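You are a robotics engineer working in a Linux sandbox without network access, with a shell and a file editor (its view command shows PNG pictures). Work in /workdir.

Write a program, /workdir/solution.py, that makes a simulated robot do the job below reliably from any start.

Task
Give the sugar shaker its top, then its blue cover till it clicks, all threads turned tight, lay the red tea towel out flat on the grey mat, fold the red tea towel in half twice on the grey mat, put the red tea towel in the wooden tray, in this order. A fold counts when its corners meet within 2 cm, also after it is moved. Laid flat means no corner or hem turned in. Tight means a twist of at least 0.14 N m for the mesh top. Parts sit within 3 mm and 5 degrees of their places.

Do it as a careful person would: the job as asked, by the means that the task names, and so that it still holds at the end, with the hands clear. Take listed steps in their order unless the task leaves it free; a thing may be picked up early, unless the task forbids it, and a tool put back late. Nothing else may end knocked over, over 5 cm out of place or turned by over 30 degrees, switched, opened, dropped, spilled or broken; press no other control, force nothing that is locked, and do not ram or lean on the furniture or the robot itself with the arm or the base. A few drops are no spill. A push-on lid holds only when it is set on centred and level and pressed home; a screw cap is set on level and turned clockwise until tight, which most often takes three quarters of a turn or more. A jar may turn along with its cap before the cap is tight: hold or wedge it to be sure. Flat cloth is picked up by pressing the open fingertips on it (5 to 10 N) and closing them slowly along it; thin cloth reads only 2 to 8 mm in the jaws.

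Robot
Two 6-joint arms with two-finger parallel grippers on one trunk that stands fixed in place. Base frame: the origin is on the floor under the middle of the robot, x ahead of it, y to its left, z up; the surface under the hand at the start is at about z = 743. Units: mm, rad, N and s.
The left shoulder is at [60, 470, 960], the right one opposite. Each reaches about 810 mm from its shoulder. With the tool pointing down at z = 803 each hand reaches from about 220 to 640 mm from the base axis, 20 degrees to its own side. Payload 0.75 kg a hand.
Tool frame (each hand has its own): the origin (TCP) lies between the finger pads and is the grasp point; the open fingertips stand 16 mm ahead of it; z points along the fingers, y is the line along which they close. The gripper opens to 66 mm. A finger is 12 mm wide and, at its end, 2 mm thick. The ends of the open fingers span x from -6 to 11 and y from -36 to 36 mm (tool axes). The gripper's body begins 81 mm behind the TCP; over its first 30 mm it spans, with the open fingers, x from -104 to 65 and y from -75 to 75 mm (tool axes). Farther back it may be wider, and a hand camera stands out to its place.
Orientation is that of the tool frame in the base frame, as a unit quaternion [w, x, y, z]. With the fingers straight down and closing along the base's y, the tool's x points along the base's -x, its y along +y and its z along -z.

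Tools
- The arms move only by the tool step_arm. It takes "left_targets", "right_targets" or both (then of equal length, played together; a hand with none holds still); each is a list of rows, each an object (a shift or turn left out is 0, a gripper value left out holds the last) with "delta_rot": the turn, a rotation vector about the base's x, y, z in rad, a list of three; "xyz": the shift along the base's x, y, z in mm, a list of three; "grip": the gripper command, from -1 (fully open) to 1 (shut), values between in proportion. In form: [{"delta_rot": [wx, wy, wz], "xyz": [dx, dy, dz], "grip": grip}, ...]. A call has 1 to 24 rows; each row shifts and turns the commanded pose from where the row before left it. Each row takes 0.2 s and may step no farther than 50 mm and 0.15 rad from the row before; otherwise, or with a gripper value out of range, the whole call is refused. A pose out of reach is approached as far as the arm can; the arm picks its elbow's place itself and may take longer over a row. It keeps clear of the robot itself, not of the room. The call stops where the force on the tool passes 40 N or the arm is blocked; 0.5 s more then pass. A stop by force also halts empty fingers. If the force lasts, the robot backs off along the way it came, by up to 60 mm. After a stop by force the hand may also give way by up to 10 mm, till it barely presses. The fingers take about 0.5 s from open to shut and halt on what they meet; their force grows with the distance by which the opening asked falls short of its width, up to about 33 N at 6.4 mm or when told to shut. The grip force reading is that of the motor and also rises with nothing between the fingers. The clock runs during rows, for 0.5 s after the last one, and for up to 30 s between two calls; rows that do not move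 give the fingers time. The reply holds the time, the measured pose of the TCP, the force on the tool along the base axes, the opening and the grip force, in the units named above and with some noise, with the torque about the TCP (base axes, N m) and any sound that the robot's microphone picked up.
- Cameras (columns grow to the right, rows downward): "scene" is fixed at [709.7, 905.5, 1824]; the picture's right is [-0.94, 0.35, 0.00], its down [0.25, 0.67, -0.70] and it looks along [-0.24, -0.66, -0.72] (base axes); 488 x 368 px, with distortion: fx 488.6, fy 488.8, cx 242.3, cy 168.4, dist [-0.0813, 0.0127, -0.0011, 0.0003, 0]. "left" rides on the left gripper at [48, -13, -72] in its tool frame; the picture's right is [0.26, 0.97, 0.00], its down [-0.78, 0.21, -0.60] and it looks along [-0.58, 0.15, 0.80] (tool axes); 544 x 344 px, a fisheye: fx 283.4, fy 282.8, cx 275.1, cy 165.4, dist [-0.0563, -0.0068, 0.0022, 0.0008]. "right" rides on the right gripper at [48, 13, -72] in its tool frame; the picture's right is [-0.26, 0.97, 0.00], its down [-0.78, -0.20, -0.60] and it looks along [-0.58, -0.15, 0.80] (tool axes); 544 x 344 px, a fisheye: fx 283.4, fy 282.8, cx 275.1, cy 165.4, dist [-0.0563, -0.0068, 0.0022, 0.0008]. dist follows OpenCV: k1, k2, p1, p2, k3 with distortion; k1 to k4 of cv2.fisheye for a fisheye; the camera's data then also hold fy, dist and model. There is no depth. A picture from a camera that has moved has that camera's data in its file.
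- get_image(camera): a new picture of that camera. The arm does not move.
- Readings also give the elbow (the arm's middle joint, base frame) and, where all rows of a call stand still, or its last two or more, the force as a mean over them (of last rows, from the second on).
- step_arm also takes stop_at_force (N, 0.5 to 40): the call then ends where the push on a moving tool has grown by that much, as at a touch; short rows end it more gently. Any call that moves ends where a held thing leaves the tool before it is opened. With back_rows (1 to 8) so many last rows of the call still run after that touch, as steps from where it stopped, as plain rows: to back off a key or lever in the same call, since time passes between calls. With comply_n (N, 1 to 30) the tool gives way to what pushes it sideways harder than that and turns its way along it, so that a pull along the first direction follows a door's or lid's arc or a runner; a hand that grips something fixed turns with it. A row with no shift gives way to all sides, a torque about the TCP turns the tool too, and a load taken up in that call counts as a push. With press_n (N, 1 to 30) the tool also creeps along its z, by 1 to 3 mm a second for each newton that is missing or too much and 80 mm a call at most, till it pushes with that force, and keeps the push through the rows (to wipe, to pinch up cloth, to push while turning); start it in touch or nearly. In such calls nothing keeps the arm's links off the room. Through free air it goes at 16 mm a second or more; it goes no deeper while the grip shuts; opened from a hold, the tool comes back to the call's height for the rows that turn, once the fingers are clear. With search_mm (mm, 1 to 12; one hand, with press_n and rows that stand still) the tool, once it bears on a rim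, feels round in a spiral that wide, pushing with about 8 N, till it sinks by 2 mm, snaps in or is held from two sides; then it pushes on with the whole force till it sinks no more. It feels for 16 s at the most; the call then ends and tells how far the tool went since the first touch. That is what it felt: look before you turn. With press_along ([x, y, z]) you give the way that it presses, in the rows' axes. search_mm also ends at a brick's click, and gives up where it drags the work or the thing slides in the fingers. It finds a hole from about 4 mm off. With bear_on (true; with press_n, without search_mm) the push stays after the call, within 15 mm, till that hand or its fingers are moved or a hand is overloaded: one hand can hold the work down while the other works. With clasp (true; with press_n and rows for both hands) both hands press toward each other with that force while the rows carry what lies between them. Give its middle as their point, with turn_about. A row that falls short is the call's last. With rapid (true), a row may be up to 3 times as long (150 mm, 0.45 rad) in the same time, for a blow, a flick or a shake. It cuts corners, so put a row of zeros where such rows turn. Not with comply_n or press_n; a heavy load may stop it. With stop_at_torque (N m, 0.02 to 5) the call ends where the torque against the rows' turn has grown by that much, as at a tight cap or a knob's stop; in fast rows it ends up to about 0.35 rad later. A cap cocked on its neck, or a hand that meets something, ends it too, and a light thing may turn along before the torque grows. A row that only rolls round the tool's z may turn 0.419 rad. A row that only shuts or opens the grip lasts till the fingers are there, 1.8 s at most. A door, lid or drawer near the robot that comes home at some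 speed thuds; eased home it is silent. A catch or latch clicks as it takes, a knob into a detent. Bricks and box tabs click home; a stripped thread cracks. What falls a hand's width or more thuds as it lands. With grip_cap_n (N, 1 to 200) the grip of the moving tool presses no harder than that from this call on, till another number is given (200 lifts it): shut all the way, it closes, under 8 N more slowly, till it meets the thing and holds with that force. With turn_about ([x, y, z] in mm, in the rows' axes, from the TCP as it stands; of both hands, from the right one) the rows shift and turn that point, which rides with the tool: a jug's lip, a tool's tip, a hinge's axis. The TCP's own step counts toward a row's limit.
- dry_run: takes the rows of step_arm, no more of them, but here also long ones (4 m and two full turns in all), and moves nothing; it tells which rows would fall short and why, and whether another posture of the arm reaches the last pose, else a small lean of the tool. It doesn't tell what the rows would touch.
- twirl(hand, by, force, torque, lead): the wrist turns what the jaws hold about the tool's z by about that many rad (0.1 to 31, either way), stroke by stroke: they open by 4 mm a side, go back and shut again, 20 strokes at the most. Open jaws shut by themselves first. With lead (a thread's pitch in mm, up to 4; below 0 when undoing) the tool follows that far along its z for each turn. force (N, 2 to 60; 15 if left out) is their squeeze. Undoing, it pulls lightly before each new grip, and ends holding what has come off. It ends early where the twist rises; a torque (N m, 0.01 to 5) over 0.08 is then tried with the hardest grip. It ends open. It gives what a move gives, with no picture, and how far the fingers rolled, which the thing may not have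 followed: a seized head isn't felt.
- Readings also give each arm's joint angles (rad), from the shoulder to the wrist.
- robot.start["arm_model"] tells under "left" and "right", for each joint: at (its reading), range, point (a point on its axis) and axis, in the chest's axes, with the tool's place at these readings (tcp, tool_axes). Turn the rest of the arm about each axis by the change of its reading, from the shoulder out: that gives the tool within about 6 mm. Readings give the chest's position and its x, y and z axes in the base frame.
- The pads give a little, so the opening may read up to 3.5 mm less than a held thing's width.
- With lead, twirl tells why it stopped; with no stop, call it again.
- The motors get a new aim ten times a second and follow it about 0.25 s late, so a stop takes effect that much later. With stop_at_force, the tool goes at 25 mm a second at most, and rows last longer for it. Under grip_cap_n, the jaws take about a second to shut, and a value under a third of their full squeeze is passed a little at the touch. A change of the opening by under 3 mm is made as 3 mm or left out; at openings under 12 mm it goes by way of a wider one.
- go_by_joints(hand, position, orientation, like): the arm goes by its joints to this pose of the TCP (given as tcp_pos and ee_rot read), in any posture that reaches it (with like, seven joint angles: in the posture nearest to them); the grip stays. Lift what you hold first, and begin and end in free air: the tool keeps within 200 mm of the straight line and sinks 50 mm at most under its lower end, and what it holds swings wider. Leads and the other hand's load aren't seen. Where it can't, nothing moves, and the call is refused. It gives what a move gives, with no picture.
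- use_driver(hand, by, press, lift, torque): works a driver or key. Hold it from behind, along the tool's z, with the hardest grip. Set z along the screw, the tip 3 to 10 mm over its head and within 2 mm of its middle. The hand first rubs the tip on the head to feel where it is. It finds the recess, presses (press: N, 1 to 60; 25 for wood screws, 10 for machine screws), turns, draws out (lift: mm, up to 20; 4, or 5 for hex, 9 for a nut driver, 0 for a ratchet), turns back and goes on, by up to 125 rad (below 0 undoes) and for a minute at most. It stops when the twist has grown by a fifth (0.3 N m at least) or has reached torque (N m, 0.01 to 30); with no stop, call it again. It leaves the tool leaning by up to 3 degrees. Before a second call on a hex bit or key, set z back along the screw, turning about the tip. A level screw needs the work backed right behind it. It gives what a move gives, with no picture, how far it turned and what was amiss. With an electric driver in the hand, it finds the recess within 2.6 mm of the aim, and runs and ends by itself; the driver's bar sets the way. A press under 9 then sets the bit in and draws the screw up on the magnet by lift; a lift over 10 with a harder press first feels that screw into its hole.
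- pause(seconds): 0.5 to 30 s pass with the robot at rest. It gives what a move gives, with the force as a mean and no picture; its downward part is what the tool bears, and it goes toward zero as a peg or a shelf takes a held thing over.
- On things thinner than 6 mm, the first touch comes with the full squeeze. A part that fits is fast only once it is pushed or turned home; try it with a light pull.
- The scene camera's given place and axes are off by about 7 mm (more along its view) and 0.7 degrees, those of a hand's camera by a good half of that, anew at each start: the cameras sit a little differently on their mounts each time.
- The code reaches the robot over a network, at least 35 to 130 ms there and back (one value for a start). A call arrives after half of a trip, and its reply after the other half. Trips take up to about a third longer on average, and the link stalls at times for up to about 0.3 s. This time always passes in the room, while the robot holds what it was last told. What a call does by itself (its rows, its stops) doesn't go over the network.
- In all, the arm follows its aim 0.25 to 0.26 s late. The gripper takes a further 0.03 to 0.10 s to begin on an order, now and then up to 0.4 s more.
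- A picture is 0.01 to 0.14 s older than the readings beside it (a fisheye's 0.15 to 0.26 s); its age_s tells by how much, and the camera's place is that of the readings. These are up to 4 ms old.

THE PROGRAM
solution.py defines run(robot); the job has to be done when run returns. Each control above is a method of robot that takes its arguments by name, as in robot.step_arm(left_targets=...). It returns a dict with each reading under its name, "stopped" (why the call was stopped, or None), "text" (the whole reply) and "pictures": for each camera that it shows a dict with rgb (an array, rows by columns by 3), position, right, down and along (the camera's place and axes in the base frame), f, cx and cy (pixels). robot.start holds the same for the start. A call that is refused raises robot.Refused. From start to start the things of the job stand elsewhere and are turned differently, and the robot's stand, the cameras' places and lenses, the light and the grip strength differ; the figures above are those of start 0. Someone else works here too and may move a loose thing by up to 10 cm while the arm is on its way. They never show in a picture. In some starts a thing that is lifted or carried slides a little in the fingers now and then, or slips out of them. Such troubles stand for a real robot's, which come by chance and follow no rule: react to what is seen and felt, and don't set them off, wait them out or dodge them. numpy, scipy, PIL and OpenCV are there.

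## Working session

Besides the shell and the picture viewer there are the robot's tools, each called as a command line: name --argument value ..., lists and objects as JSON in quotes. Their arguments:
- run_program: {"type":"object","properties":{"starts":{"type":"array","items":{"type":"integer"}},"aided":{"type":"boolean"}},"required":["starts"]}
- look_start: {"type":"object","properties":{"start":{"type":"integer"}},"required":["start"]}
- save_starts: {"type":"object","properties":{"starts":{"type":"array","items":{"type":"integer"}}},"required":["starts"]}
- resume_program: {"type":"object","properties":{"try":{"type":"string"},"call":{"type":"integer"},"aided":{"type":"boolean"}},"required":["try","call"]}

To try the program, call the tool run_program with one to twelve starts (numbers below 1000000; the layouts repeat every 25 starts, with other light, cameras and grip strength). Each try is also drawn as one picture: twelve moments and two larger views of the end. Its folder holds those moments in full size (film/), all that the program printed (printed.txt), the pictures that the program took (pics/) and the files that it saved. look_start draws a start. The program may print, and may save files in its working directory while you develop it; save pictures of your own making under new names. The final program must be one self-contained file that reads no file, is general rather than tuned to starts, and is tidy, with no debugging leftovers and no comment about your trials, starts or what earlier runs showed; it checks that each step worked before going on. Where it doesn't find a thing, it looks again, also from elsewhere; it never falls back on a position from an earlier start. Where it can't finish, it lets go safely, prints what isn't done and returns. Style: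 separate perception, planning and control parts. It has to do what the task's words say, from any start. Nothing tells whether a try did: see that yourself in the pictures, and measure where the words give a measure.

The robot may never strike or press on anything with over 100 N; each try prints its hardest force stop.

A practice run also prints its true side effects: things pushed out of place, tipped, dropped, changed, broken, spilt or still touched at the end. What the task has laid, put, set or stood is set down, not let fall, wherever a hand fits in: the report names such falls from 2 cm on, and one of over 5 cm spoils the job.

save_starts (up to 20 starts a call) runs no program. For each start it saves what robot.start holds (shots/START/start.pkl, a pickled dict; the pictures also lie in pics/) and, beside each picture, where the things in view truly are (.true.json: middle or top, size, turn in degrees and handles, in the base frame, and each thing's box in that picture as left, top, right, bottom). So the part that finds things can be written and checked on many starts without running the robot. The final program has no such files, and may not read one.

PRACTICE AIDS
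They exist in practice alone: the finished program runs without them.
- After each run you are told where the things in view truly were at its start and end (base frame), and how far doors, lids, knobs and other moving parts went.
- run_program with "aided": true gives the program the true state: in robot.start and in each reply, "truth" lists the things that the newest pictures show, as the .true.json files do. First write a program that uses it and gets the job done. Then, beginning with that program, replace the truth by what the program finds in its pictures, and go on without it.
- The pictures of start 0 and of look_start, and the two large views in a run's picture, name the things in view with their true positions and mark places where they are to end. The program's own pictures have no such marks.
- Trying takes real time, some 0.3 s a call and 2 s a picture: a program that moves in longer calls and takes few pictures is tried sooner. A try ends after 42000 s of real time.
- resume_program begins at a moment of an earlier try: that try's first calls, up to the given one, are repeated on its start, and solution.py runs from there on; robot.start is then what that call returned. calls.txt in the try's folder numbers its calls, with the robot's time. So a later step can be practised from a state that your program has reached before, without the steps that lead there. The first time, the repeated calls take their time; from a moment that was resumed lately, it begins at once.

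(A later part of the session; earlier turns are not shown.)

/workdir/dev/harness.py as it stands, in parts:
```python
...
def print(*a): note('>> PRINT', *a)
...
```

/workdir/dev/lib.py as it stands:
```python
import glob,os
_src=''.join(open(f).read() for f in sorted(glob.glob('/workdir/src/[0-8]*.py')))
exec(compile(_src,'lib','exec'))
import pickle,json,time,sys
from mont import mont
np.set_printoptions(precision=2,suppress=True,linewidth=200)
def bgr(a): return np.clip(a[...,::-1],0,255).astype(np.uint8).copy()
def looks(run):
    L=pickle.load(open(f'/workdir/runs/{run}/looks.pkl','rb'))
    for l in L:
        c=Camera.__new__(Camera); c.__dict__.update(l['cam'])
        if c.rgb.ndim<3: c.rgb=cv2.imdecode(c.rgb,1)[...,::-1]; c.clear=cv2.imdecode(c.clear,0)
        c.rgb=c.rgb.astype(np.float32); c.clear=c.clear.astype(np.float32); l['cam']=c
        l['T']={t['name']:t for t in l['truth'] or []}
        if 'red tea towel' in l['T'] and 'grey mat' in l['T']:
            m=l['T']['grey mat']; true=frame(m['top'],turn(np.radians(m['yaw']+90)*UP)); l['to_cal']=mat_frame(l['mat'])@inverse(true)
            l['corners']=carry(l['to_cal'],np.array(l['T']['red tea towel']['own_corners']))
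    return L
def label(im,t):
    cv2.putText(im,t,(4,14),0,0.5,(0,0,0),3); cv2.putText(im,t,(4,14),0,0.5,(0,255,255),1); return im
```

```bash
cd /workdir && cat dev/harness.py dev/hooks.py dev/hooks2.py dev/full.py dev/build.sh; for s in 1002 1013; do echo == $s; cat 070_start$s/printed.txt 2>/dev/null || ls -d */070* 070* ; done
```

```text
# ---------------------------------------------------------------- development harness
import pickle, time, traceback, os, sys
np.set_printoptions(precision=1, suppress=True, linewidth=200)
LOOKS = []
LOGF = open('log.txt', 'w')
STATE = {'truth': None, 'calls': 0, 't': 0.0}
def print(*a): note('>> PRINT', *a)
def note(*a):
    LOGF.write(' '.join(map(str, (f"[{STATE['calls']} {STATE['t']:.0f}s]", *a))) + '\n'); LOGF.flush()
def thing(name):
    return [t for t in STATE['truth'] if t['name'] == name][0]
def brief():
    out = []
    for t in STATE['truth'] or []:
        if t['name'] == 'red tea towel':
            out.append(f"towel own {np.array(t['own_corners']).astype(int).tolist()} top {t['top_z']} open {t['lies_open']}")
        elif t['name'] in ('shaker can', 'mesh top', 'blue cover'):
            out.append(f"{t['name'].split()[1]} {np.array(t['centre']).astype(int).tolist()} y{t['yaw']:.0f} t{t['tilt']}")
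    return ' | '.join(out)
class Spy:
    def __init__(self, robot):
        self._r = robot; self.start = robot.start; self.Refused = robot.Refused
        STATE['truth'] = robot.start.get('truth')
    def __getattr__(self, name):
        f = getattr(self._r, name)
        def call(**kw):
            t0 = time.time()
            r = f(**kw)
            STATE['calls'] += 1; STATE['t'] = r.get('time_s', STATE['t'])
            if r.get('truth'):
                old = {t['name']: t for t in STATE['truth'] or []}; old.update({t['name']: t for t in r['truth']}); STATE['truth'] = list(old.values())
            if name != 'get_image':
                extra = [l for l in r['text'].split('\n') if not l.startswith(('time_s', 'left_', 'right_', 'chest', 'left joints', 'right joints'))]
                opts = {k: v for k, v in kw.items() if not k.endswith('targets')}
                hands = [h for h in HANDS if h + '_targets' in kw or kw.get('hand') == h or name == 'pause']
                note('   .', name, opts or '', [len(kw[k]) for k in kw if k.endswith('targets')], f'{time.time()-t0:.1f}s', *[f"{h[0]} p{r[h+'_tcp_pos']} F{r[h+'_wrist_force']} M{r[h+'_moment']} w{r[h+'_grip_width']} g{r[h+'_grasp_force']}" for h in hands if h+'_tcp_pos' in r], *extra, r['stopped'] and 'STOP:' + r['stopped'] or '')
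            return r
        return call
def caller():
    f = sys._getframe(2)
    while f.f_code.co_name.startswith('<') or f.f_code.co_name in ('look_down', 'look_twice', 'g'): f = f.f_back
    return f.f_code.co_name
_look = Rig.look
def _logged_look(self, name, **kw):
    c = _look(self, name, **kw)
    d = copy.copy(c).__dict__.copy(); d['rgb'] = cv2.imencode('.jpg', c.rgb.astype(np.uint8)[..., ::-1], [1, 96, cv2.IMWRITE_JPEG_SAMPLING_FACTOR, cv2.IMWRITE_JPEG_SAMPLING_FACTOR_444])[1]; d['clear'] = cv2.imencode('.png', (c.clear > 0.5).astype(np.uint8))[1]
    LOOKS.append(dict(name=name, cam=d, truth=STATE['truth'], call=STATE['calls'], tag=STATE.get('tag') or caller(), mat=self.calibration.mat.copy(),
                      poses={h: a.pose for h, a in self.arms.items()}, opening={h: a.opening for h, a in self.arms.items()}))
    note('look', len(LOOKS) - 1, name, LOOKS[-1]['tag'], brief())
    return c
Rig.look = _logged_look
def snap(rig, tag, *names):
    STATE['tag'] = tag
    out = [rig.look(n) for n in names]
    STATE['tag'] = ''
    return out
def save_cal(rig):
    c = rig.calibration
    pickle.dump(dict(start={k: v for k, v in rig.robot.start.items() if k != 'pictures'} | {'pictures': {k: dict(v) for k, v in rig.robot.start['pictures'].items()}},
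                     offsets=c.offsets, mounts=c.mounts, mat=c.mat), open('cal.pkl', 'wb'))
    note('cal', c.mat, c.offsets['left'] * 1000, c.offsets['right'] * 1000, c.mounts['left'][:3], c.mounts['right'][:3])
def resumed(robot, folder):
    d = pickle.load(open(f'/workdir/runs/{folder}/cal.pkl', 'rb'))
    robot.start = d['start']; rig = Rig(robot); c = rig.calibration
    c.offsets, c.mounts, c.mat = d['offsets'], d['mounts'], d['mat']
    r = rig.pause()
    for a in rig.arms.values():
        a.force = np.array(r[a.hand + '_wrist_force'])
        _, axes, points = a.chain.links(a.joints)
        a.lead = np.clip(-np.array([0.008, 0.0125, 0.009, 0, 0.02, 0]) * np.r_[np.cross(axes[:3], points[4] - points[:3]) @ a.force / 1000, axes[3:] @ a.moment], -0.025, 0.025)
    save_cal(rig)
    return rig
def run(robot):
    try:
        experiment(Spy(robot))
    except BaseException as e:
        note(traceback.format_exc()); sys.stdout.write('EXC ' + repr(e)[:200] + '\n')
    finally:
        pickle.dump(LOOKS, open('looks.pkl', 'wb'))
def variant():
    import re
    return int(re.search(r'start(\d+)', os.getcwd()).group(1))
RIG = []
def to_cal(points):
    m = thing('grey mat'); true = frame(m['top'], turn(np.radians(m['yaw'] + 90) * UP))
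    return carry(mat_frame(RIG[-1].calibration.mat) @ inverse(true), points)
_init = Rig.__init__
def _kept(self, robot): _init(self, robot); RIG.append(self)
Rig.__init__ = _kept
def corners():
    return to_cal(np.array(thing('red tea towel')['own_corners'], float))
def cs(): return corners().astype(int).tolist()
def hook(name, after=None):
    f = globals()[name]
    def g(*a, **k):
        try:
            r = f(*a, **k)
        except Failure as e:
            note('>> <', name, 'FAILED', e); raise
        note('>> <', name, after(r, *a) if after else '')
        return r
    globals()[name] = g
def grips(rig, look=True):
    if look and STATE['truth']: snap(rig, 'truth', 'scene')
    out = []
    for h, a in rig.arms.items():
        if a.opening < 30:
            d = length(corners() - a.tip) if STATE['truth'] else np.zeros(1)
            out.append(f"{h[0]}:w{a.opening} tip{a.tip.astype(int)} c{d.argmin()}@{d.min():.0f}")
    return ' '.join(out)
def run_number():
    import re
    return int(re.search(r'/(\d+)_[^/]*$', os.getcwd()).group(1))
def tell(rig, tag, *cams):
    snap(rig, tag, *(cams or ('scene',)))
    t = thing('red tea towel')
    note('>>', tag, cs(), 'top', t['top_z'], 'open', t['lies_open'], grips(rig, False))
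def named_corners():
    c = corners(); m = c.mean(0)
    return {(f, h): int(np.argmax((c - m)[:, 0] * (1 if f == 'far' else -1) + (c - m)[:, 1] * SIDE[h])) for f in ('far', 'near') for h in HANDS}
V = open('/workdir/dev/variant').read().split()
def spread4():
    c = corners(); return max(length(a - b) for a in c for b in c).round(1)
def pairs():
    c = corners(); return (c[0] - c[1]).round().tolist(), (c[3] - c[2]).round().tolist()
def sides():
    c = corners(); return length(c - np.roll(c, -1, 0)).round().astype(int).tolist()
def finger_pose(point, axes, opening):
    s = -np.sign(axes[2, 1]) or 1.0
    return frame(np.asarray(point, float) - axes[:3, :3] @ (TIP + [0, s * opening / 2, 0]), axes[:3, :3])
hook("pinch", lambda r, rig, poses, *a: f"{r} aim {[carry(p, TIP).astype(int) for p in poses.values()]} lean {[round(float(np.arccos(-p[2,2])),2) for p in poses.values()]} {grips(rig)}")
hook('catch_lowest_corner', lambda r, rig, *a: f"span {r:.0f} {grips(rig)}")
hook('stretch_diagonal')
hook('lay_by_hem', lambda r, rig, end: end)
def ctext(c): return [(k.tip.round().astype(int).tolist(), round(float(k.bluntness))) for k in c.values()]
def truth_line():
    if not STATE['truth']: return ''
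    t = thing('red tea towel'); return f"TRUE {cs()} {sides()} top {t['top_z']} open {t['lies_open']} spread {spread4()}"
_corners = ClothMap.corners
def _logged_corners(self):
    c = _corners(self)
    place, miss = fit_rectangle(c, TOWEL_SIZE)
    extra = f"miss {miss:.0f} dent {self.dent(place, TOWEL_SIZE):.0f}" if self.share > 0.7 else ''
    note('>> SURVEY', extra, [round(float(k.bluntness)) for k in c.values()], [x.round().tolist() for x in side_lengths(c)], truth_line()); return c
ClothMap.corners = _logged_corners
hook('flaps', lambda r, cam, *a: f"{ {h: round(float(v), 2) for h, v in r[1].items()} }")
hook('smooth_towel', lambda r, *a: 'FLAT' if r else 'gave up')
hook('fold_lengthwise', lambda r, rig, *a: (STATE['truth'] and snap(rig, 'strip', 'scene'), 'STRIP ' + truth_line())[1])
hook('pin_end', lambda r, rig, *a: (STATE['truth'] and snap(rig, 'pin', 'left'), str(rig.arms['left'].tip.round()) + truth_line())[1])
hook('shovel_corner', lambda r, rig, *a: (STATE['truth'] and snap(rig, 'shovel', 'right'), f"w{rig.arms['right'].opening} " + truth_line())[1])
hook('find_tray', lambda r, rig, *a: f"{r[:2, 3]} {np.degrees(heading(r[:3, 0])):.0f}" + (f" true {to_cal(np.array(thing('wooden tray')['centre'], float))[:2]} {thing('wooden tray')['yaw'] + 90:.0f}" if STATE['truth'] else ''))
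hook('check_tray', lambda *a: 'DONE')
hook('put_towel_down')
_note = Rig.note
def _limited(self, reply):
    if STATE['t'] > LIMIT: raise KeyboardInterrupt('time')
    return _note(self, reply)
Rig.note = _limited
hook('stacked_tips', lambda r, *a: f"GAP {length(r[:, None] - r).max():.0f} true {spread4() if STATE['truth'] else ''}")
LIMIT = 1000
_calibrate = calibrate
def calibrate(rig): _calibrate(rig); save_cal(rig)
for _n in ('move_part', 'screw_on_top', 'click_on_cover', 'assemble_shaker'): hook(_n)
hook('screwing_stroke', lambda r, rig, hand, seat: f"{r[1]} j5 {rig.arms[hand].joints[5]:.2f} M {rig.arms[hand].moment[2]}")
exec(open('/workdir/src/90_run.py').read().replace('def run(', 'def experiment('))
#!/bin/bash
cd /workdir
if [ -z "$1" ]; then cat src/*.py > solution.py; else cat src/[0-8]*.py dev/harness.py $(for n in "$@"; do echo dev/$n.py; done) > solution.py; fi
python3 dev/names.py && date
== 1002
runs/070_start1000
runs/070_start1001
runs/070_start1002
runs/070_start1003
runs/070_start1004
runs/070_start1005
runs/070_start1006
runs/070_start1007
runs/070_start1008
runs/070_start1009
runs/070_start1012
runs/070_start1013
== 1013
runs/070_start1000
runs/070_start1001
runs/070_start1002
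runs/070_start1003
runs/070_start1004
runs/070_start1005
runs/070_start1006
runs/070_start1007
runs/070_start1008
runs/070_start1009
runs/070_start1012
runs/070_start1013ls: cannot access '070*': No such file or directory
ls: cannot access '070*': No such file or directory
```

```bash
cd /workdir/runs && for s in 1002 1013; do echo == $s; cat 070_start$s/printed.txt; ls 070_start$s; ls 070_start$s/pics | grep png | tr '\n' ' '; done; head -c 1500 070_start1002/calls.txt; cat ../dev/rp.py
```

```text
== 1002
Setback: the fingers did not get round the blue cover
Setback: the blue cover slipped out of the fingers
Setback: the blue cover was not found
Setback: the blue cover was not found
Setback: the blue cover was not found
Stopped: the blue cover was not found
Not done: give the sugar shaker its top and its cover
Not done: lay out and fold the red tea towel and put it in the tray
calls.txt
film
film.png
pics
printed.txt
solution.py
000_left.png 000_right.png 000_scene.png 003_scene.png 005_left.png 006_right.png 009_left.png 010_right.png 012_left.png 013_right.png 015_left.png 016_right.png 019_left.png 020_right.png 022_left.png 023_right.png 025_left.png 026_right.png 030_scene.png 033_right.png 035_right.png 038_right.png 040_right.png 044_right.png 051_right.png 056_right.png 064_right.png 067_right.png 069_right.png 072_right.png 075_right.png 079_right.png 085_right.png 095_right.png 100_right.png 104_right.png 107_right.png 109_right.png 126_right.png 140_right.png 146_right.png 152_scene.png 154_left.png 156_left.png 159_left.png 169_left.png 172_left.png 175_left.png 178_left.png 183_left.png 190_left.png 194_left.png 198_left.png 200_left.png 202_left.png 213_left.png 228_right.png 230_right.png 233_right.png 236_right.png 244_right.png 246_right.png 248_right.png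 250_right.png 254_scene.png 256_right.png 258_right.png 260_right.png 262_right.png 266_left.png 268_left.png 271_right.png 273_right.png 277_left.png 279_left.png 282_right.png 284_right.png 288_left.png 290_left.png 292_left.png 294_left.png 296_left.png 298_left.png 302_right.png 304_right.png 306_right.png 308_right.png 311_left.png 314_left.png 316_left.png 318_left.png 321_right.png 323_right.png 326_right.png 328_right.png 331_scene.png 333_right.png 335_right.png 337_right.png 339_right.png 342_left.png 344_left.png 348_right.png 350_right.png 353_left.png 355_left.png 358_right.png 361_right.png 364_left.png 366_left.png 368_left.png 370_left.png 372_left.png 374_left.png 377_left.png 379_left.png 382_right.png 384_right.png 386_right.png 388_right.png 390_right.png 392_right.png 396_left.png 398_left.png 401_right.png 403_right.png 406_scene.png 408_right.png 410_right.png 412_right.png 414_right.png 417_left.png 419_left.png 423_right.png 425_right.png 428_left.png 430_left.png 433_right.png 435_right.png 438_left.png 441_left.png 443_left.png 445_left.png 447_left.png 449_left.png 451_left.png 453_left.png == 1013
Setback: the mesh top slid in the fingers
Setback: the mesh top did not screw tight
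Setback: the mesh top did not screw tight
Setback: the mesh top is not where it was
Stopped: the mesh top is not where it was
Not done: give the sugar shaker its top and its cover
Not done: lay out and fold the red tea towel and put it in the tray
calls.txt
film
film.png
pics
printed.txt
solution.py
000_left.png 000_right.png 000_scene.png 003_scene.png 005_left.png 006_right.png 009_left.png 010_right.png 012_left.png 013_right.png 015_left.png 016_right.png 019_left.png 020_right.png 022_left.png 023_right.png 025_left.png 026_right.png 030_scene.png 033_right.png 035_right.png 039_right.png 043_right.png 049_right.png 057_right.png 060_right.png 064_right.png 067_right.png 074_right.png 084_right.png 087_right.png 092_right.png 094_right.png 097_right.png 109_right.png 111_right.png 115_right.png 118_right.png 124_right.png 132_right.png 134_right.png 138_right.png 143_right.png 149_right.png 158_right.png 164_right.png 170_right.png 173_right.png 175_right.png 203_right.png 205_right.png 208_right.png 211_right.png 216_right.png 223_right.png 225_right.png 230_right.png 233_right.png 238_right.png 241_right.png 243_right.png 269_right.png 271_right.png 275_right.png 278_right.png 282_right.png 289_right.png 292_right.png 296_right.png 299_right.png 303_right.png 305_right.png 308_right.png 318_right.png 320_right.png 324_right.png 330_right.png 334_right.png 1 1.4 s step_arm
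2 2.4 s pause
3 2.5 s get_image
4 7.2 s step_arm
5 7.2 s get_image
6 7.2 s get_image
7 10.2 s step_arm
8 10.2 s get_image
9 10.3 s get_image
10 12.3 s step_arm
11 12.3 s get_image
12 12.3 s get_image
13 14.9 s step_arm
14 15.0 s get_image
15 15.0 s get_image
16 17.2 s step_arm
17 17.2 s get_image
18 17.3 s get_image
19 19.4 s step_arm
20 19.5 s get_image
21 19.5 s get_image
22 21.5 s step_arm
23 21.5 s get_image
24 21.6 s get_image
25 28.2 s step_arm
26 29.3 s pause
27 29.3 s get_image
28 36.6 s step_arm
29 36.7 s get_image
30 38.6 s step_arm
31 38.7 s get_image
32 41.9 s step_arm
33 42.0 s get_image
34 43.9 s step_arm
35 44.0 s get_image
36 46.6 s step_arm
37 48.4 s step_arm
38 48.4 s get_image
39 49.6 s step_arm
40 50.8 s step_arm
41 51.9 s step_arm
42 53.1 s step_arm
43 54.6 s step_arm
44 54.7 s get_image
45 55.9 s step_arm
46 57.0 s step_arm
47 61.6 s step_arm
48 61.6 s get_image
49 63.2 s step_arm
50 64.6 s step_arm
51 65.5 s step_arm
52 67.1 s step_arm
53 67.9 s step_arm
54 71.2 s step_arm
55 71.3 s get_image
56 73.2 s step_arm
57 73.3 s get_image
58 76.9 s step_arm
59 76.9 s get_image
60 78.8 s step_arm
61 78.9 s get_image
62 81.7 s step_arm
63 83.4 s step_arm
64 83.4 s get_image
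65 84.7 s step_arm
66 86.2 s step_arm
67 86.2 s get_image
68 87.5 s step_arm
69 89.1 s step_arm
70 90.1 s step_arm
71 94.4 s step_arm
72 94.5 s get_image
73 95.9 s step_arm
74 97.3 s step_arm
75 98.2 s step_arm
76 99.6 s step_arm
77 100.5 s step_arm
78 102.5 s step_arm
79 104.# rp.py cols scale run:from:to ...   raw pictures of a run (indices into the sorted list)
from lib import *
ims=[]
for a in sys.argv[3:]:
    run,i,j=a.split(':'); fs=sorted(glob.glob(f'/workdir/runs/{run}/pics/*.png'),key=lambda f:int(os.path.basename(f).split('_')[0]))
    num=lambda f:int(os.path.basename(f).split('_')[0])
    sel=fs[int(i):(int(j) if j else None)] if i.startswith('-') else [f for f in fs if int(i)<=num(f)<=int(j)]
    for f in sel: ims.append(label(cv2.resize(cv2.imread(f),(544,344)),run[-4:]+' '+os.path.basename(f)))
mont(ims,'/workdir/view/a.png',int(sys.argv[1]),float(sys.argv[2]))
```

```bash
cd /workdir/dev && python3 rp.py 4 0.75 070_start1002:152:256
```

```text
(no output)
```

View /workdir/view/a.png

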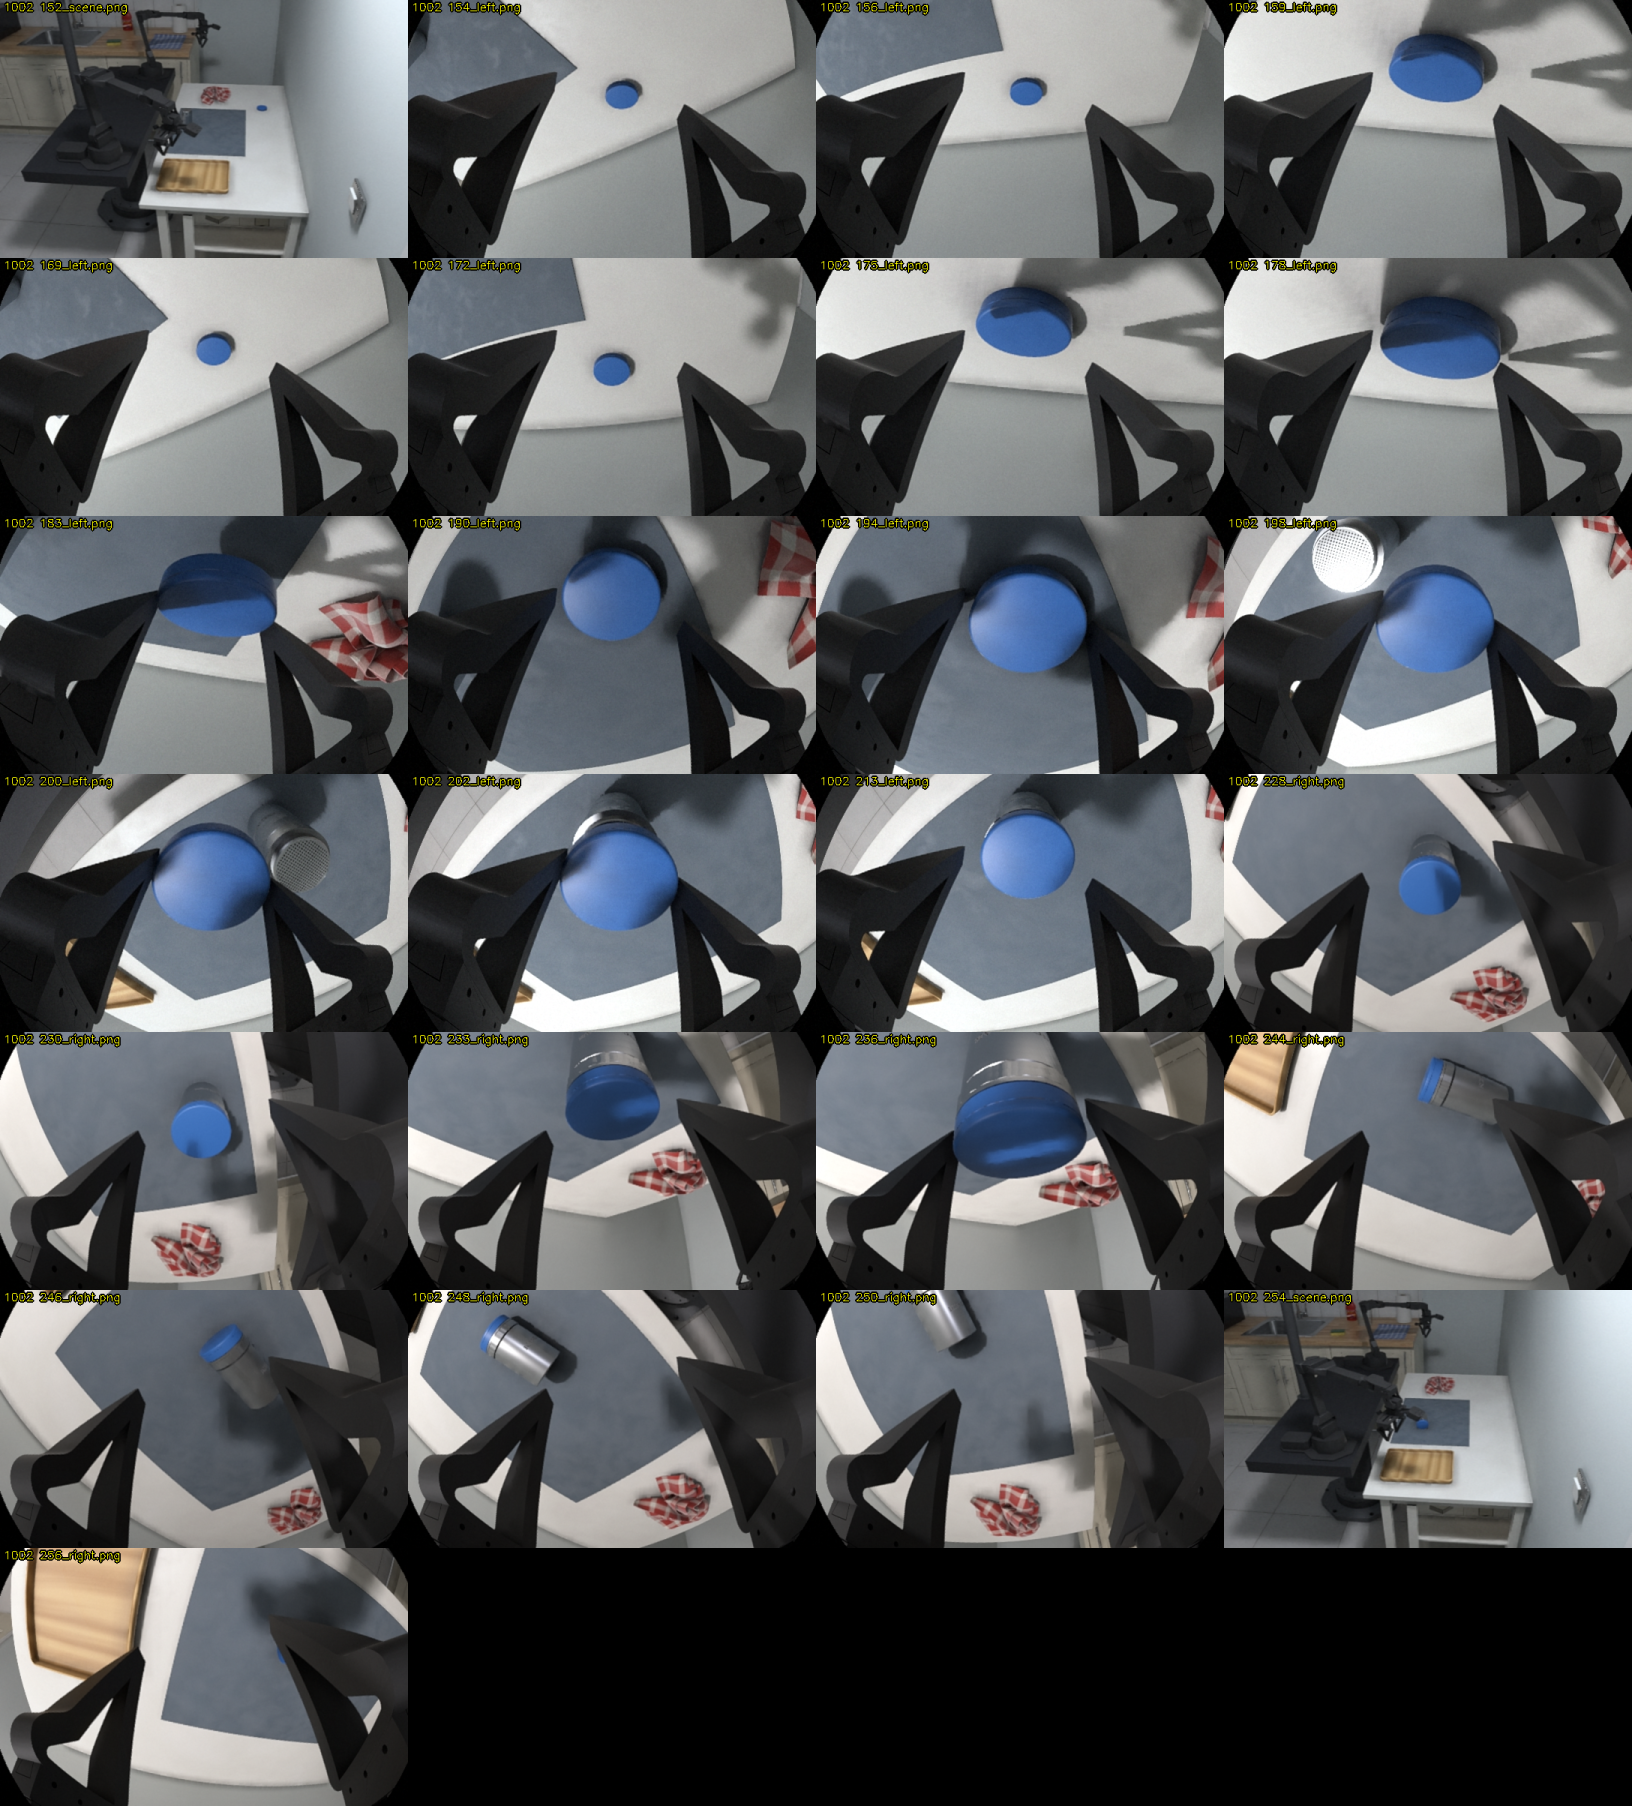

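```bash
cd /workdir/dev && python3 rp.py 5 0.65 070_start1013:57:335
```

```text
(no output)
```

View /workdir/view/a.png

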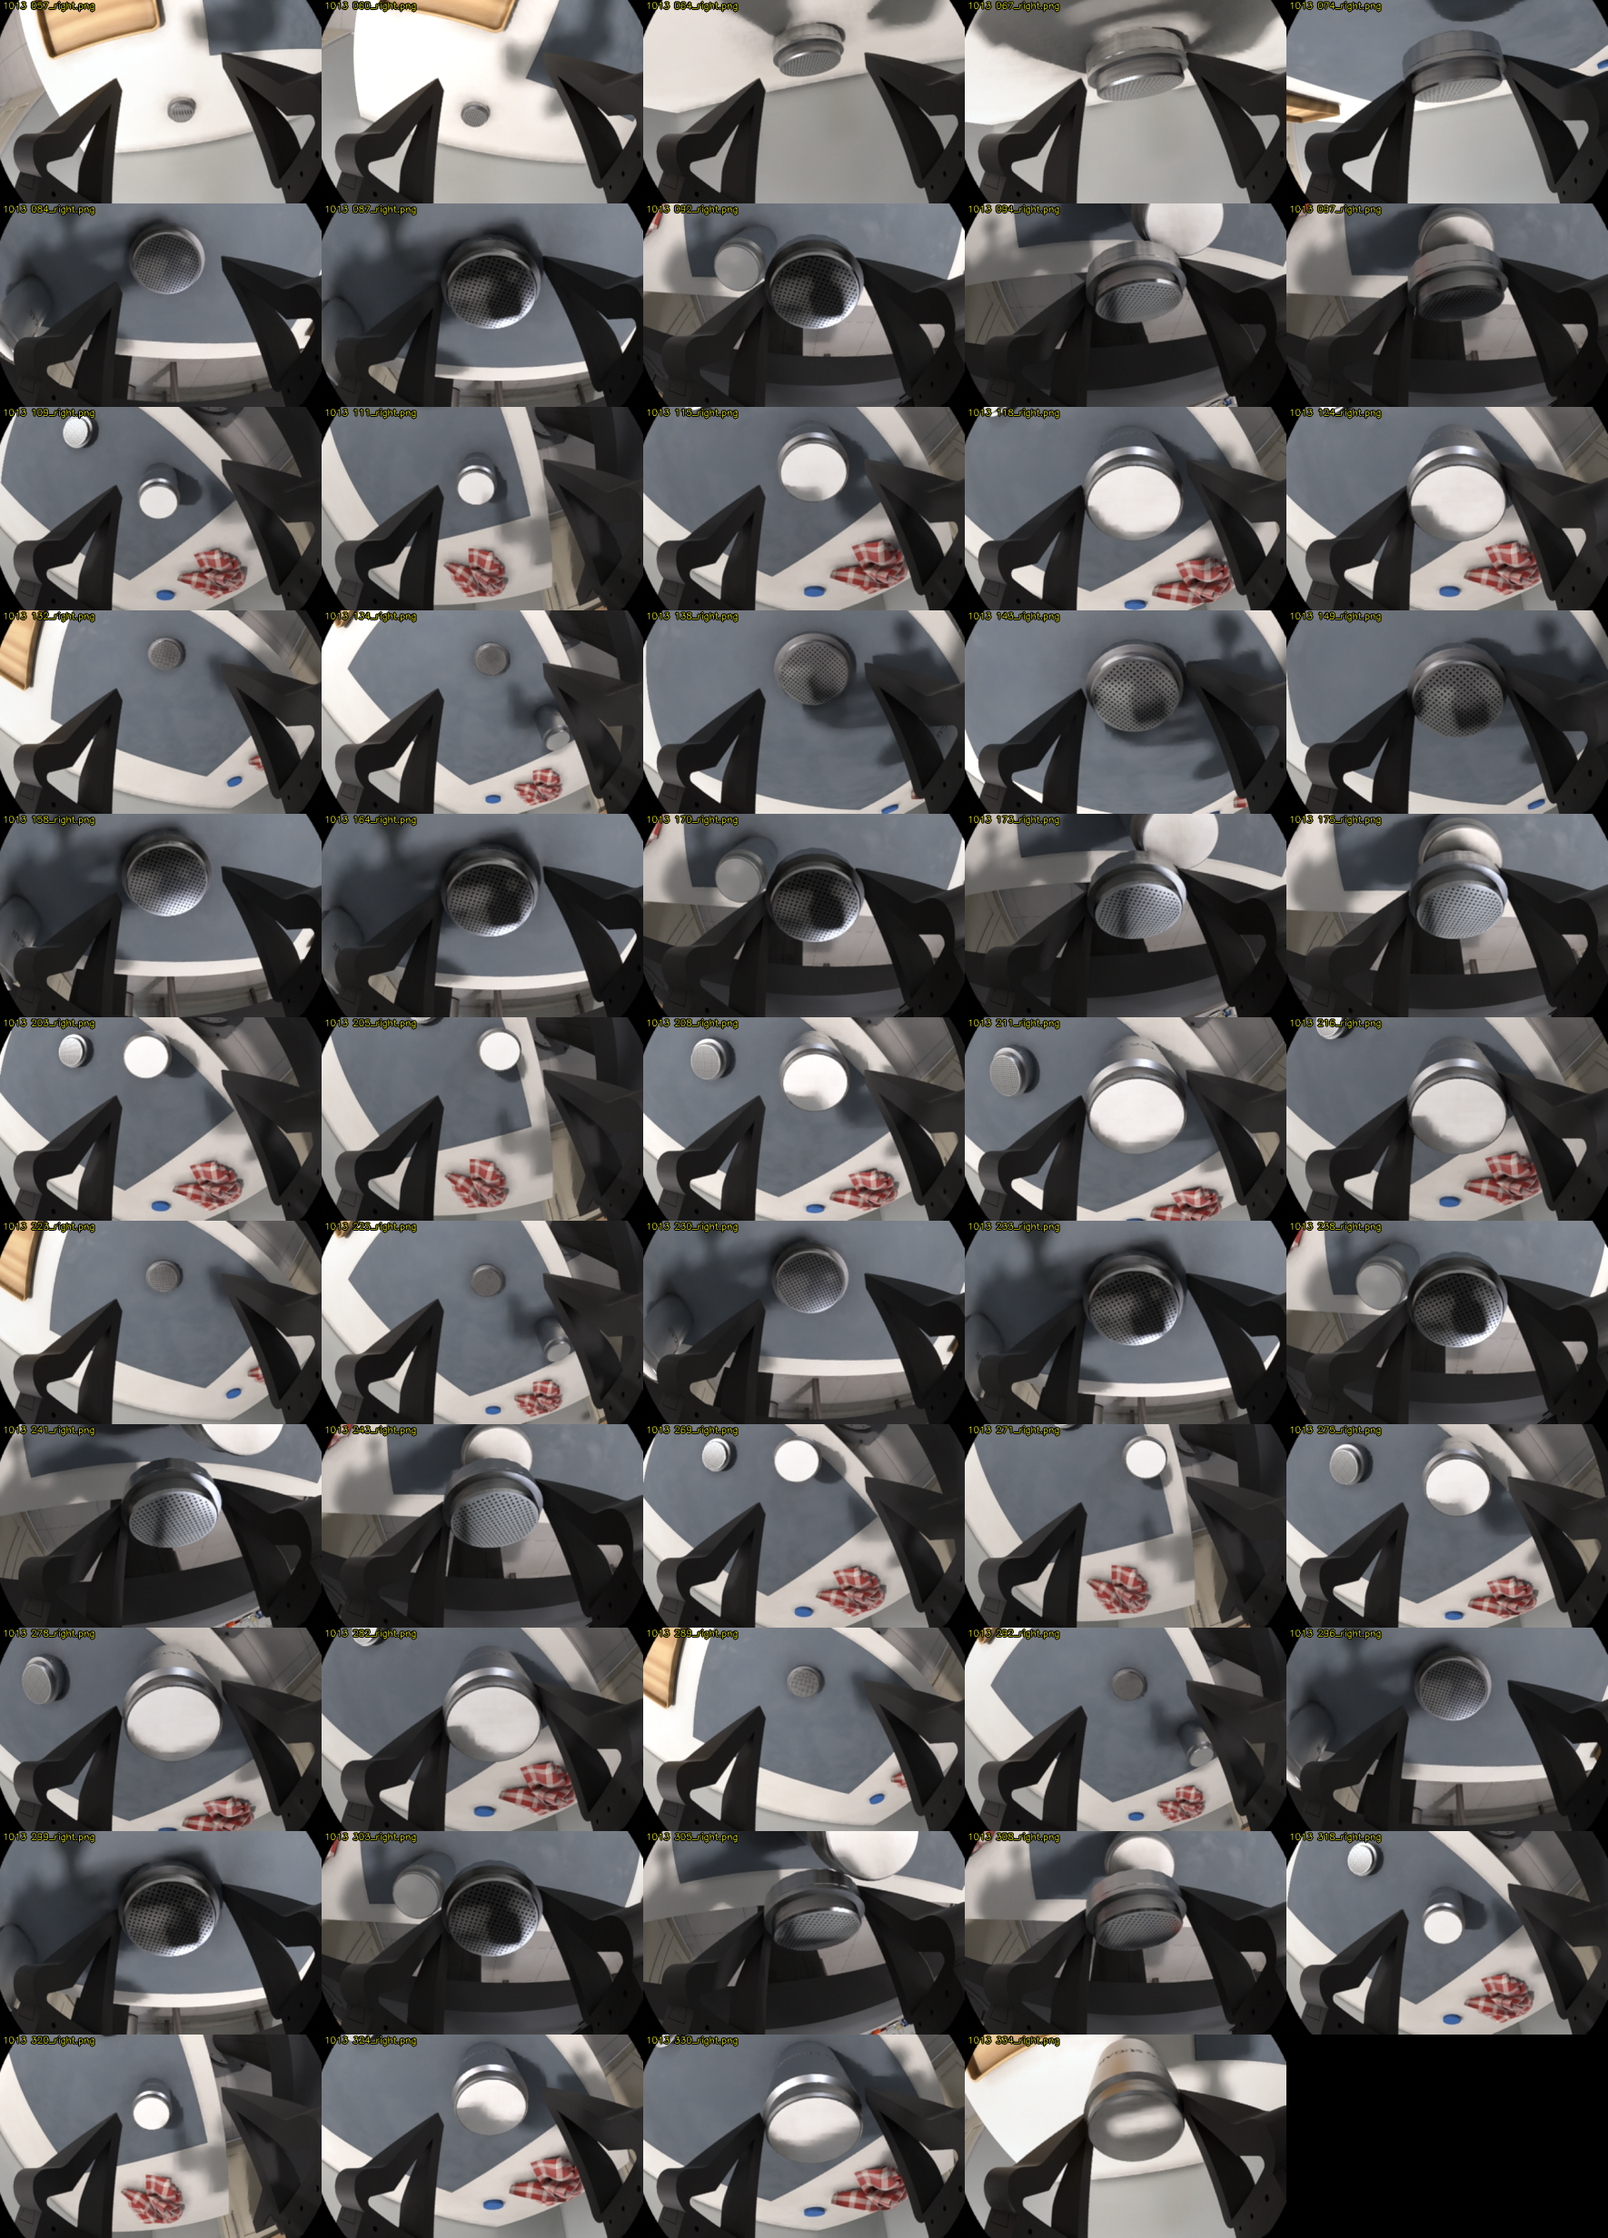

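```bash
cd /workdir/runs && python3 -c "
import json,numpy as np
np.set_printoptions(precision=2,suppress=True)
for r,ns in (('070_start1013',(84,87,92,94,97,170,173,175,238,241,243)),('070_start1002',(95,100,104,107,109))):
  for n in ns:
    d=json.load(open(f'{r}/pics/{n:03d}_right.json')); print(r[-4:],n,{k:(np.array(v) if isinstance(v,list) else v) for k,v in d.items() if k in('position','along','right')})
"; sed -n 84,100p 070_start1013/calls.txt; python3 -c "
import pickle
s=pickle.load(open('/workdir/shots/13/start.pkl','rb')); print(s['arm_model']['right']['range'])"
```

```text
1013 84 {'position': array([ 468.2, -142.3,  869.4]), 'right': array([ 0.06, -1.  , -0.01]), 'along': array([-0.58, -0.03, -0.81])}
1013 87 {'position': array([ 469.8, -141.5,  834.9]), 'right': array([ 0.05, -1.  , -0.01]), 'along': array([-0.58, -0.02, -0.81])}
1013 92 {'position': array([433.3, -59.5, 954.9]), 'right': array([ 0.05, -1.  , -0.02]), 'along': array([-0.58, -0.02, -0.82])}
1013 94 {'position': array([372.9,  41.7, 902.4]), 'right': array([ 0.05, -0.99,  0.15]), 'along': array([-0.65, -0.14, -0.75])}
1013 97 {'position': array([418.6,   5.5, 925.9]), 'right': array([ 0.05, -1.  ,  0.01]), 'along': array([-0.6 , -0.04, -0.8 ])}
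1013 170 {'position': array([434.8, -58.1, 954.5]), 'right': array([ 0.05, -1.  , -0.01]), 'along': array([-0.58, -0.02, -0.81])}
1013 173 {'position': array([374.6,  42.3, 906.6]), 'right': array([ 0.05, -0.99,  0.15]), 'along': array([-0.65, -0.15, -0.75])}
1013 175 {'position': array([419.5,   3.5, 913.9]), 'right': array([ 0.04, -1.  ,  0.03]), 'along': array([-0.61, -0.05, -0.79])}
1013 238 {'position': array([432.8, -59.2, 951.9]), 'right': array([ 0.05, -1.  , -0.01]), 'along': array([-0.58, -0.02, -0.81])}
1013 241 {'position': array([370.4,  36.9, 876.8]), 'right': array([ 0.05, -0.98,  0.21]), 'along': array([-0.67, -0.19, -0.71])}
1013 243 {'position': array([417.2,   7.4, 936.1]), 'right': array([ 0.04, -1.  , -0.  ]), 'along': array([-0.59, -0.02, -0.81])}
1002 95 {'position': array([ 418.2, -142.1,  847.1]), 'right': array([ 0.12, -0.99,  0.01]), 'along': array([-0.6 , -0.08, -0.79])}
1002 100 {'position': array([ 420.9, -141.9,  835. ]), 'right': array([ 0.1 , -0.99, -0.02]), 'along': array([-0.58, -0.04, -0.81])}
1002 104 {'position': array([388.5, -58.4, 953.1]), 'right': array([ 0.1 , -0.99, -0.02]), 'along': array([-0.58, -0.04, -0.82])}
1002 107 {'position': array([334.9,  67.4, 950.5]), 'right': array([ 0.11, -0.99, -0.02]), 'along': array([-0.59, -0.05, -0.81])}
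1002 109 {'position': array([365.9,   3.5, 940.9]), 'right': array([ 0.1 , -0.99, -0.02]), 'along': array([-0.59, -0.04, -0.81])}
84 115.4 s step_arm
85 116.1 s step_arm
86 117.1 s step_arm
87 118.3 s step_arm
88 119.3 s step_arm
89 121.2 s step_arm
90 123.2 s step_arm
91 123.3 s get_image
92 125.2 s step_arm
93 125.3 s get_image
94 129.3 s step_arm
95 131.0 s step_arm
96 131.1 s get_image
97 132.3 s step_arm
98 133.9 s step_arm
99 134.0 s get_image
100 135.2 s step_arm
[[-3.05433, 3.05433], [-1.81514, 1.22173], [0.0, 0.0], [0.03491, 3.10669], [-3.05433, 3.05433], [-1.8326, 2.19911], [-3.05433, 3.05433]]
```

```bash
cd /workdir/runs && grep -l "assemble_shaker" */log.txt | wc -l; grep -h -o "PRINT Setback.*" */log.txt | sort | uniq -c | sort -rn | head -40; echo; cat 070*/printed.txt | sort | uniq -c | sort -rn; echo; grep -H "STOP:" */log.txt | grep -o "^[^/]*\|STOP:.*" | paste - - | grep -v torque | awk '{ $1=substr($1,1,3); print }' | cut -c1-110 | sort | uniq -c | sort -rn | head -30
```

```text
25
      9 PRINT Setback: the towel slipped out of the fingers
      9 PRINT Setback: the shaker can is not where it was
      8 PRINT Setback: the fingers closed without the towel
      7 PRINT Setback: the folded towel's corners do not meet
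      6 PRINT Setback: the towel lies out of reach
      6 PRINT Setback: the blue cover was not found
      5 PRINT Setback: the folded towel does not lie square
      4 PRINT Setback: the towel did not come to lie flat
      4 PRINT Setback: the shaker can is out of reach
      4 PRINT Setback: the mesh top is not where it was
      4 PRINT Setback: the fingers did not get both layers of the folded towel
      3 PRINT Setback: the folded towel does not lie within the tray
      3 PRINT Setback: the blue cover slipped out of the fingers
      2 PRINT Setback: the mesh top did not screw tight
      2 PRINT Setback: the hanging towel's lowest corner was not seen
      1 PRINT Setback: the shaker can was not found
      1 PRINT Setback: the shaker can slipped out of the fingers
      1 PRINT Setback: the shaker can is not in the fingers
      1 PRINT Setback: the hanging towel's lowest corner was missed
      1 PRINT Setback: the fingers did not get the whole corner of the folded towel
      1 PRINT Setback: the blue cover slid in the fingers
      1 PRINT Setback: the blue cover is not where it was
      1 PRINT Setback: a corner of the towel is not where it was expected

      7 Setback: the folded towel's corners do not meet
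      3 Setback: the towel did not come to lie flat
      3 Setback: the blue cover was not found
      2 Setback: the mesh top did not screw tight
      2 Not done: lay out and fold the red tea towel and put it in the tray
      2 Not done: give the sugar shaker its top and its cover
      1 Stopped: the mesh top is not where it was
      1 Stopped: the blue cover was not found
      1 Setback: the towel did not open
      1 Setback: the mesh top slipped out of the fingers
      1 Setback: the mesh top slid in the fingers
      1 Setback: the mesh top is not where it was
      1 Setback: the fingers did not get round the blue cover
      1 Setback: the blue cover slipped out of the fingers

      3 025 STOP:stopped in row 8 (left hand): the force on the tool changed by as much as was asked; the commanded po
      2 065 STOP:stopped in row 9 (left hand): the held thing left the tool; the commanded pose is now the measured on
      2 065 STOP:stopped in row 8 (left hand): the held thing left the tool; the commanded pose is now the measured on
      2 064 STOP:stopped in row 8 (left hand): the held thing left the tool; the commanded pose is now the measured on
      2 062 STOP:stopped in row 9 (right hand): the held thing left the tool; the commanded pose is now the measured o
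      2 041 STOP:stopped in row 9 (right hand): the held thing left the tool; the commanded pose is now the measured o
      2 025 STOP:stopped in row 7 (right hand): the force on the tool changed by as much as was asked; the commanded p
      1 069 STOP:stopped in row 9 (left hand): the held thing left the tool; the commanded pose is now the measured on
      1 069 STOP:stopped in row 6 (left hand): the held thing left the tool; the commanded pose is now the measured on
      1 069 STOP:stopped in row 13 (left hand): the held thing left the tool; the commanded pose is now the measured o
      1 069 STOP:stopped in row 10 (left hand): the held thing left the tool; the commanded pose is now the measured o
      1 066 STOP:stopped in row 9 (right hand): the held thing left the tool; the commanded pose is now the measured o
      1 066 STOP:stopped in row 9 (left hand): the held thing left the tool; the commanded pose is now the measured on
      1 066 STOP:stopped in row 8 (right hand): the held thing left the tool; the commanded pose is now the measured o
      1 066 STOP:stopped in row 7 (left hand): the held thing left the tool; the commanded pose is now the measured on
      1 066 STOP:stopped in row 5 (right hand): the held thing left the tool; the commanded pose is now the measured o
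      1 065 STOP:stopped in row 9 (right hand): the held thing left the tool; the commanded pose is now the measured o
      1 065 STOP:stopped in row 20 (right hand): the held thing left the tool; the commanded pose is now the measured 
      1 065 STOP:stopped in row 1 (right hand): the held thing left the tool; the commanded pose is now the measured o
      1 065 STOP:stopped in row 1 (left hand): the held thing left the tool; the commanded pose is now the measured on
      1 064 STOP:stopped in row 9 (left hand): the held thing left the tool; the commanded pose is now the measured on
      1 063 STOP:stopped in row 9 (right hand): the held thing left the tool; the commanded pose is now the measured o
      1 063 STOP:stopped in row 6 (left hand): the held thing left the tool; the commanded pose is now the measured on
      1 062 STOP:stopped in row 9 (left hand): the held thing left the tool; the commanded pose is now the measured on
      1 062 STOP:stopped in row 8 (left hand): the held thing left the tool; the commanded pose is now the measured on
      1 062 STOP:stopped in row 7 (left hand): the held thing left the tool; the commanded pose is now the measured on
      1 062 STOP:stopped in row 6 (left hand): the held thing left the tool; the commanded pose is now the measured on
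      1 062 STOP:stopped in row 4 (right hand): the held thing left the tool; the commanded pose is now the measured o
      1 061 STOP:stopped in row 9 (left hand): the held thing left the tool; the commanded pose is now the measured on
      1 060 STOP:stopped in row 9 (right hand): the held thing left the tool; the commanded pose is now the measured o
```

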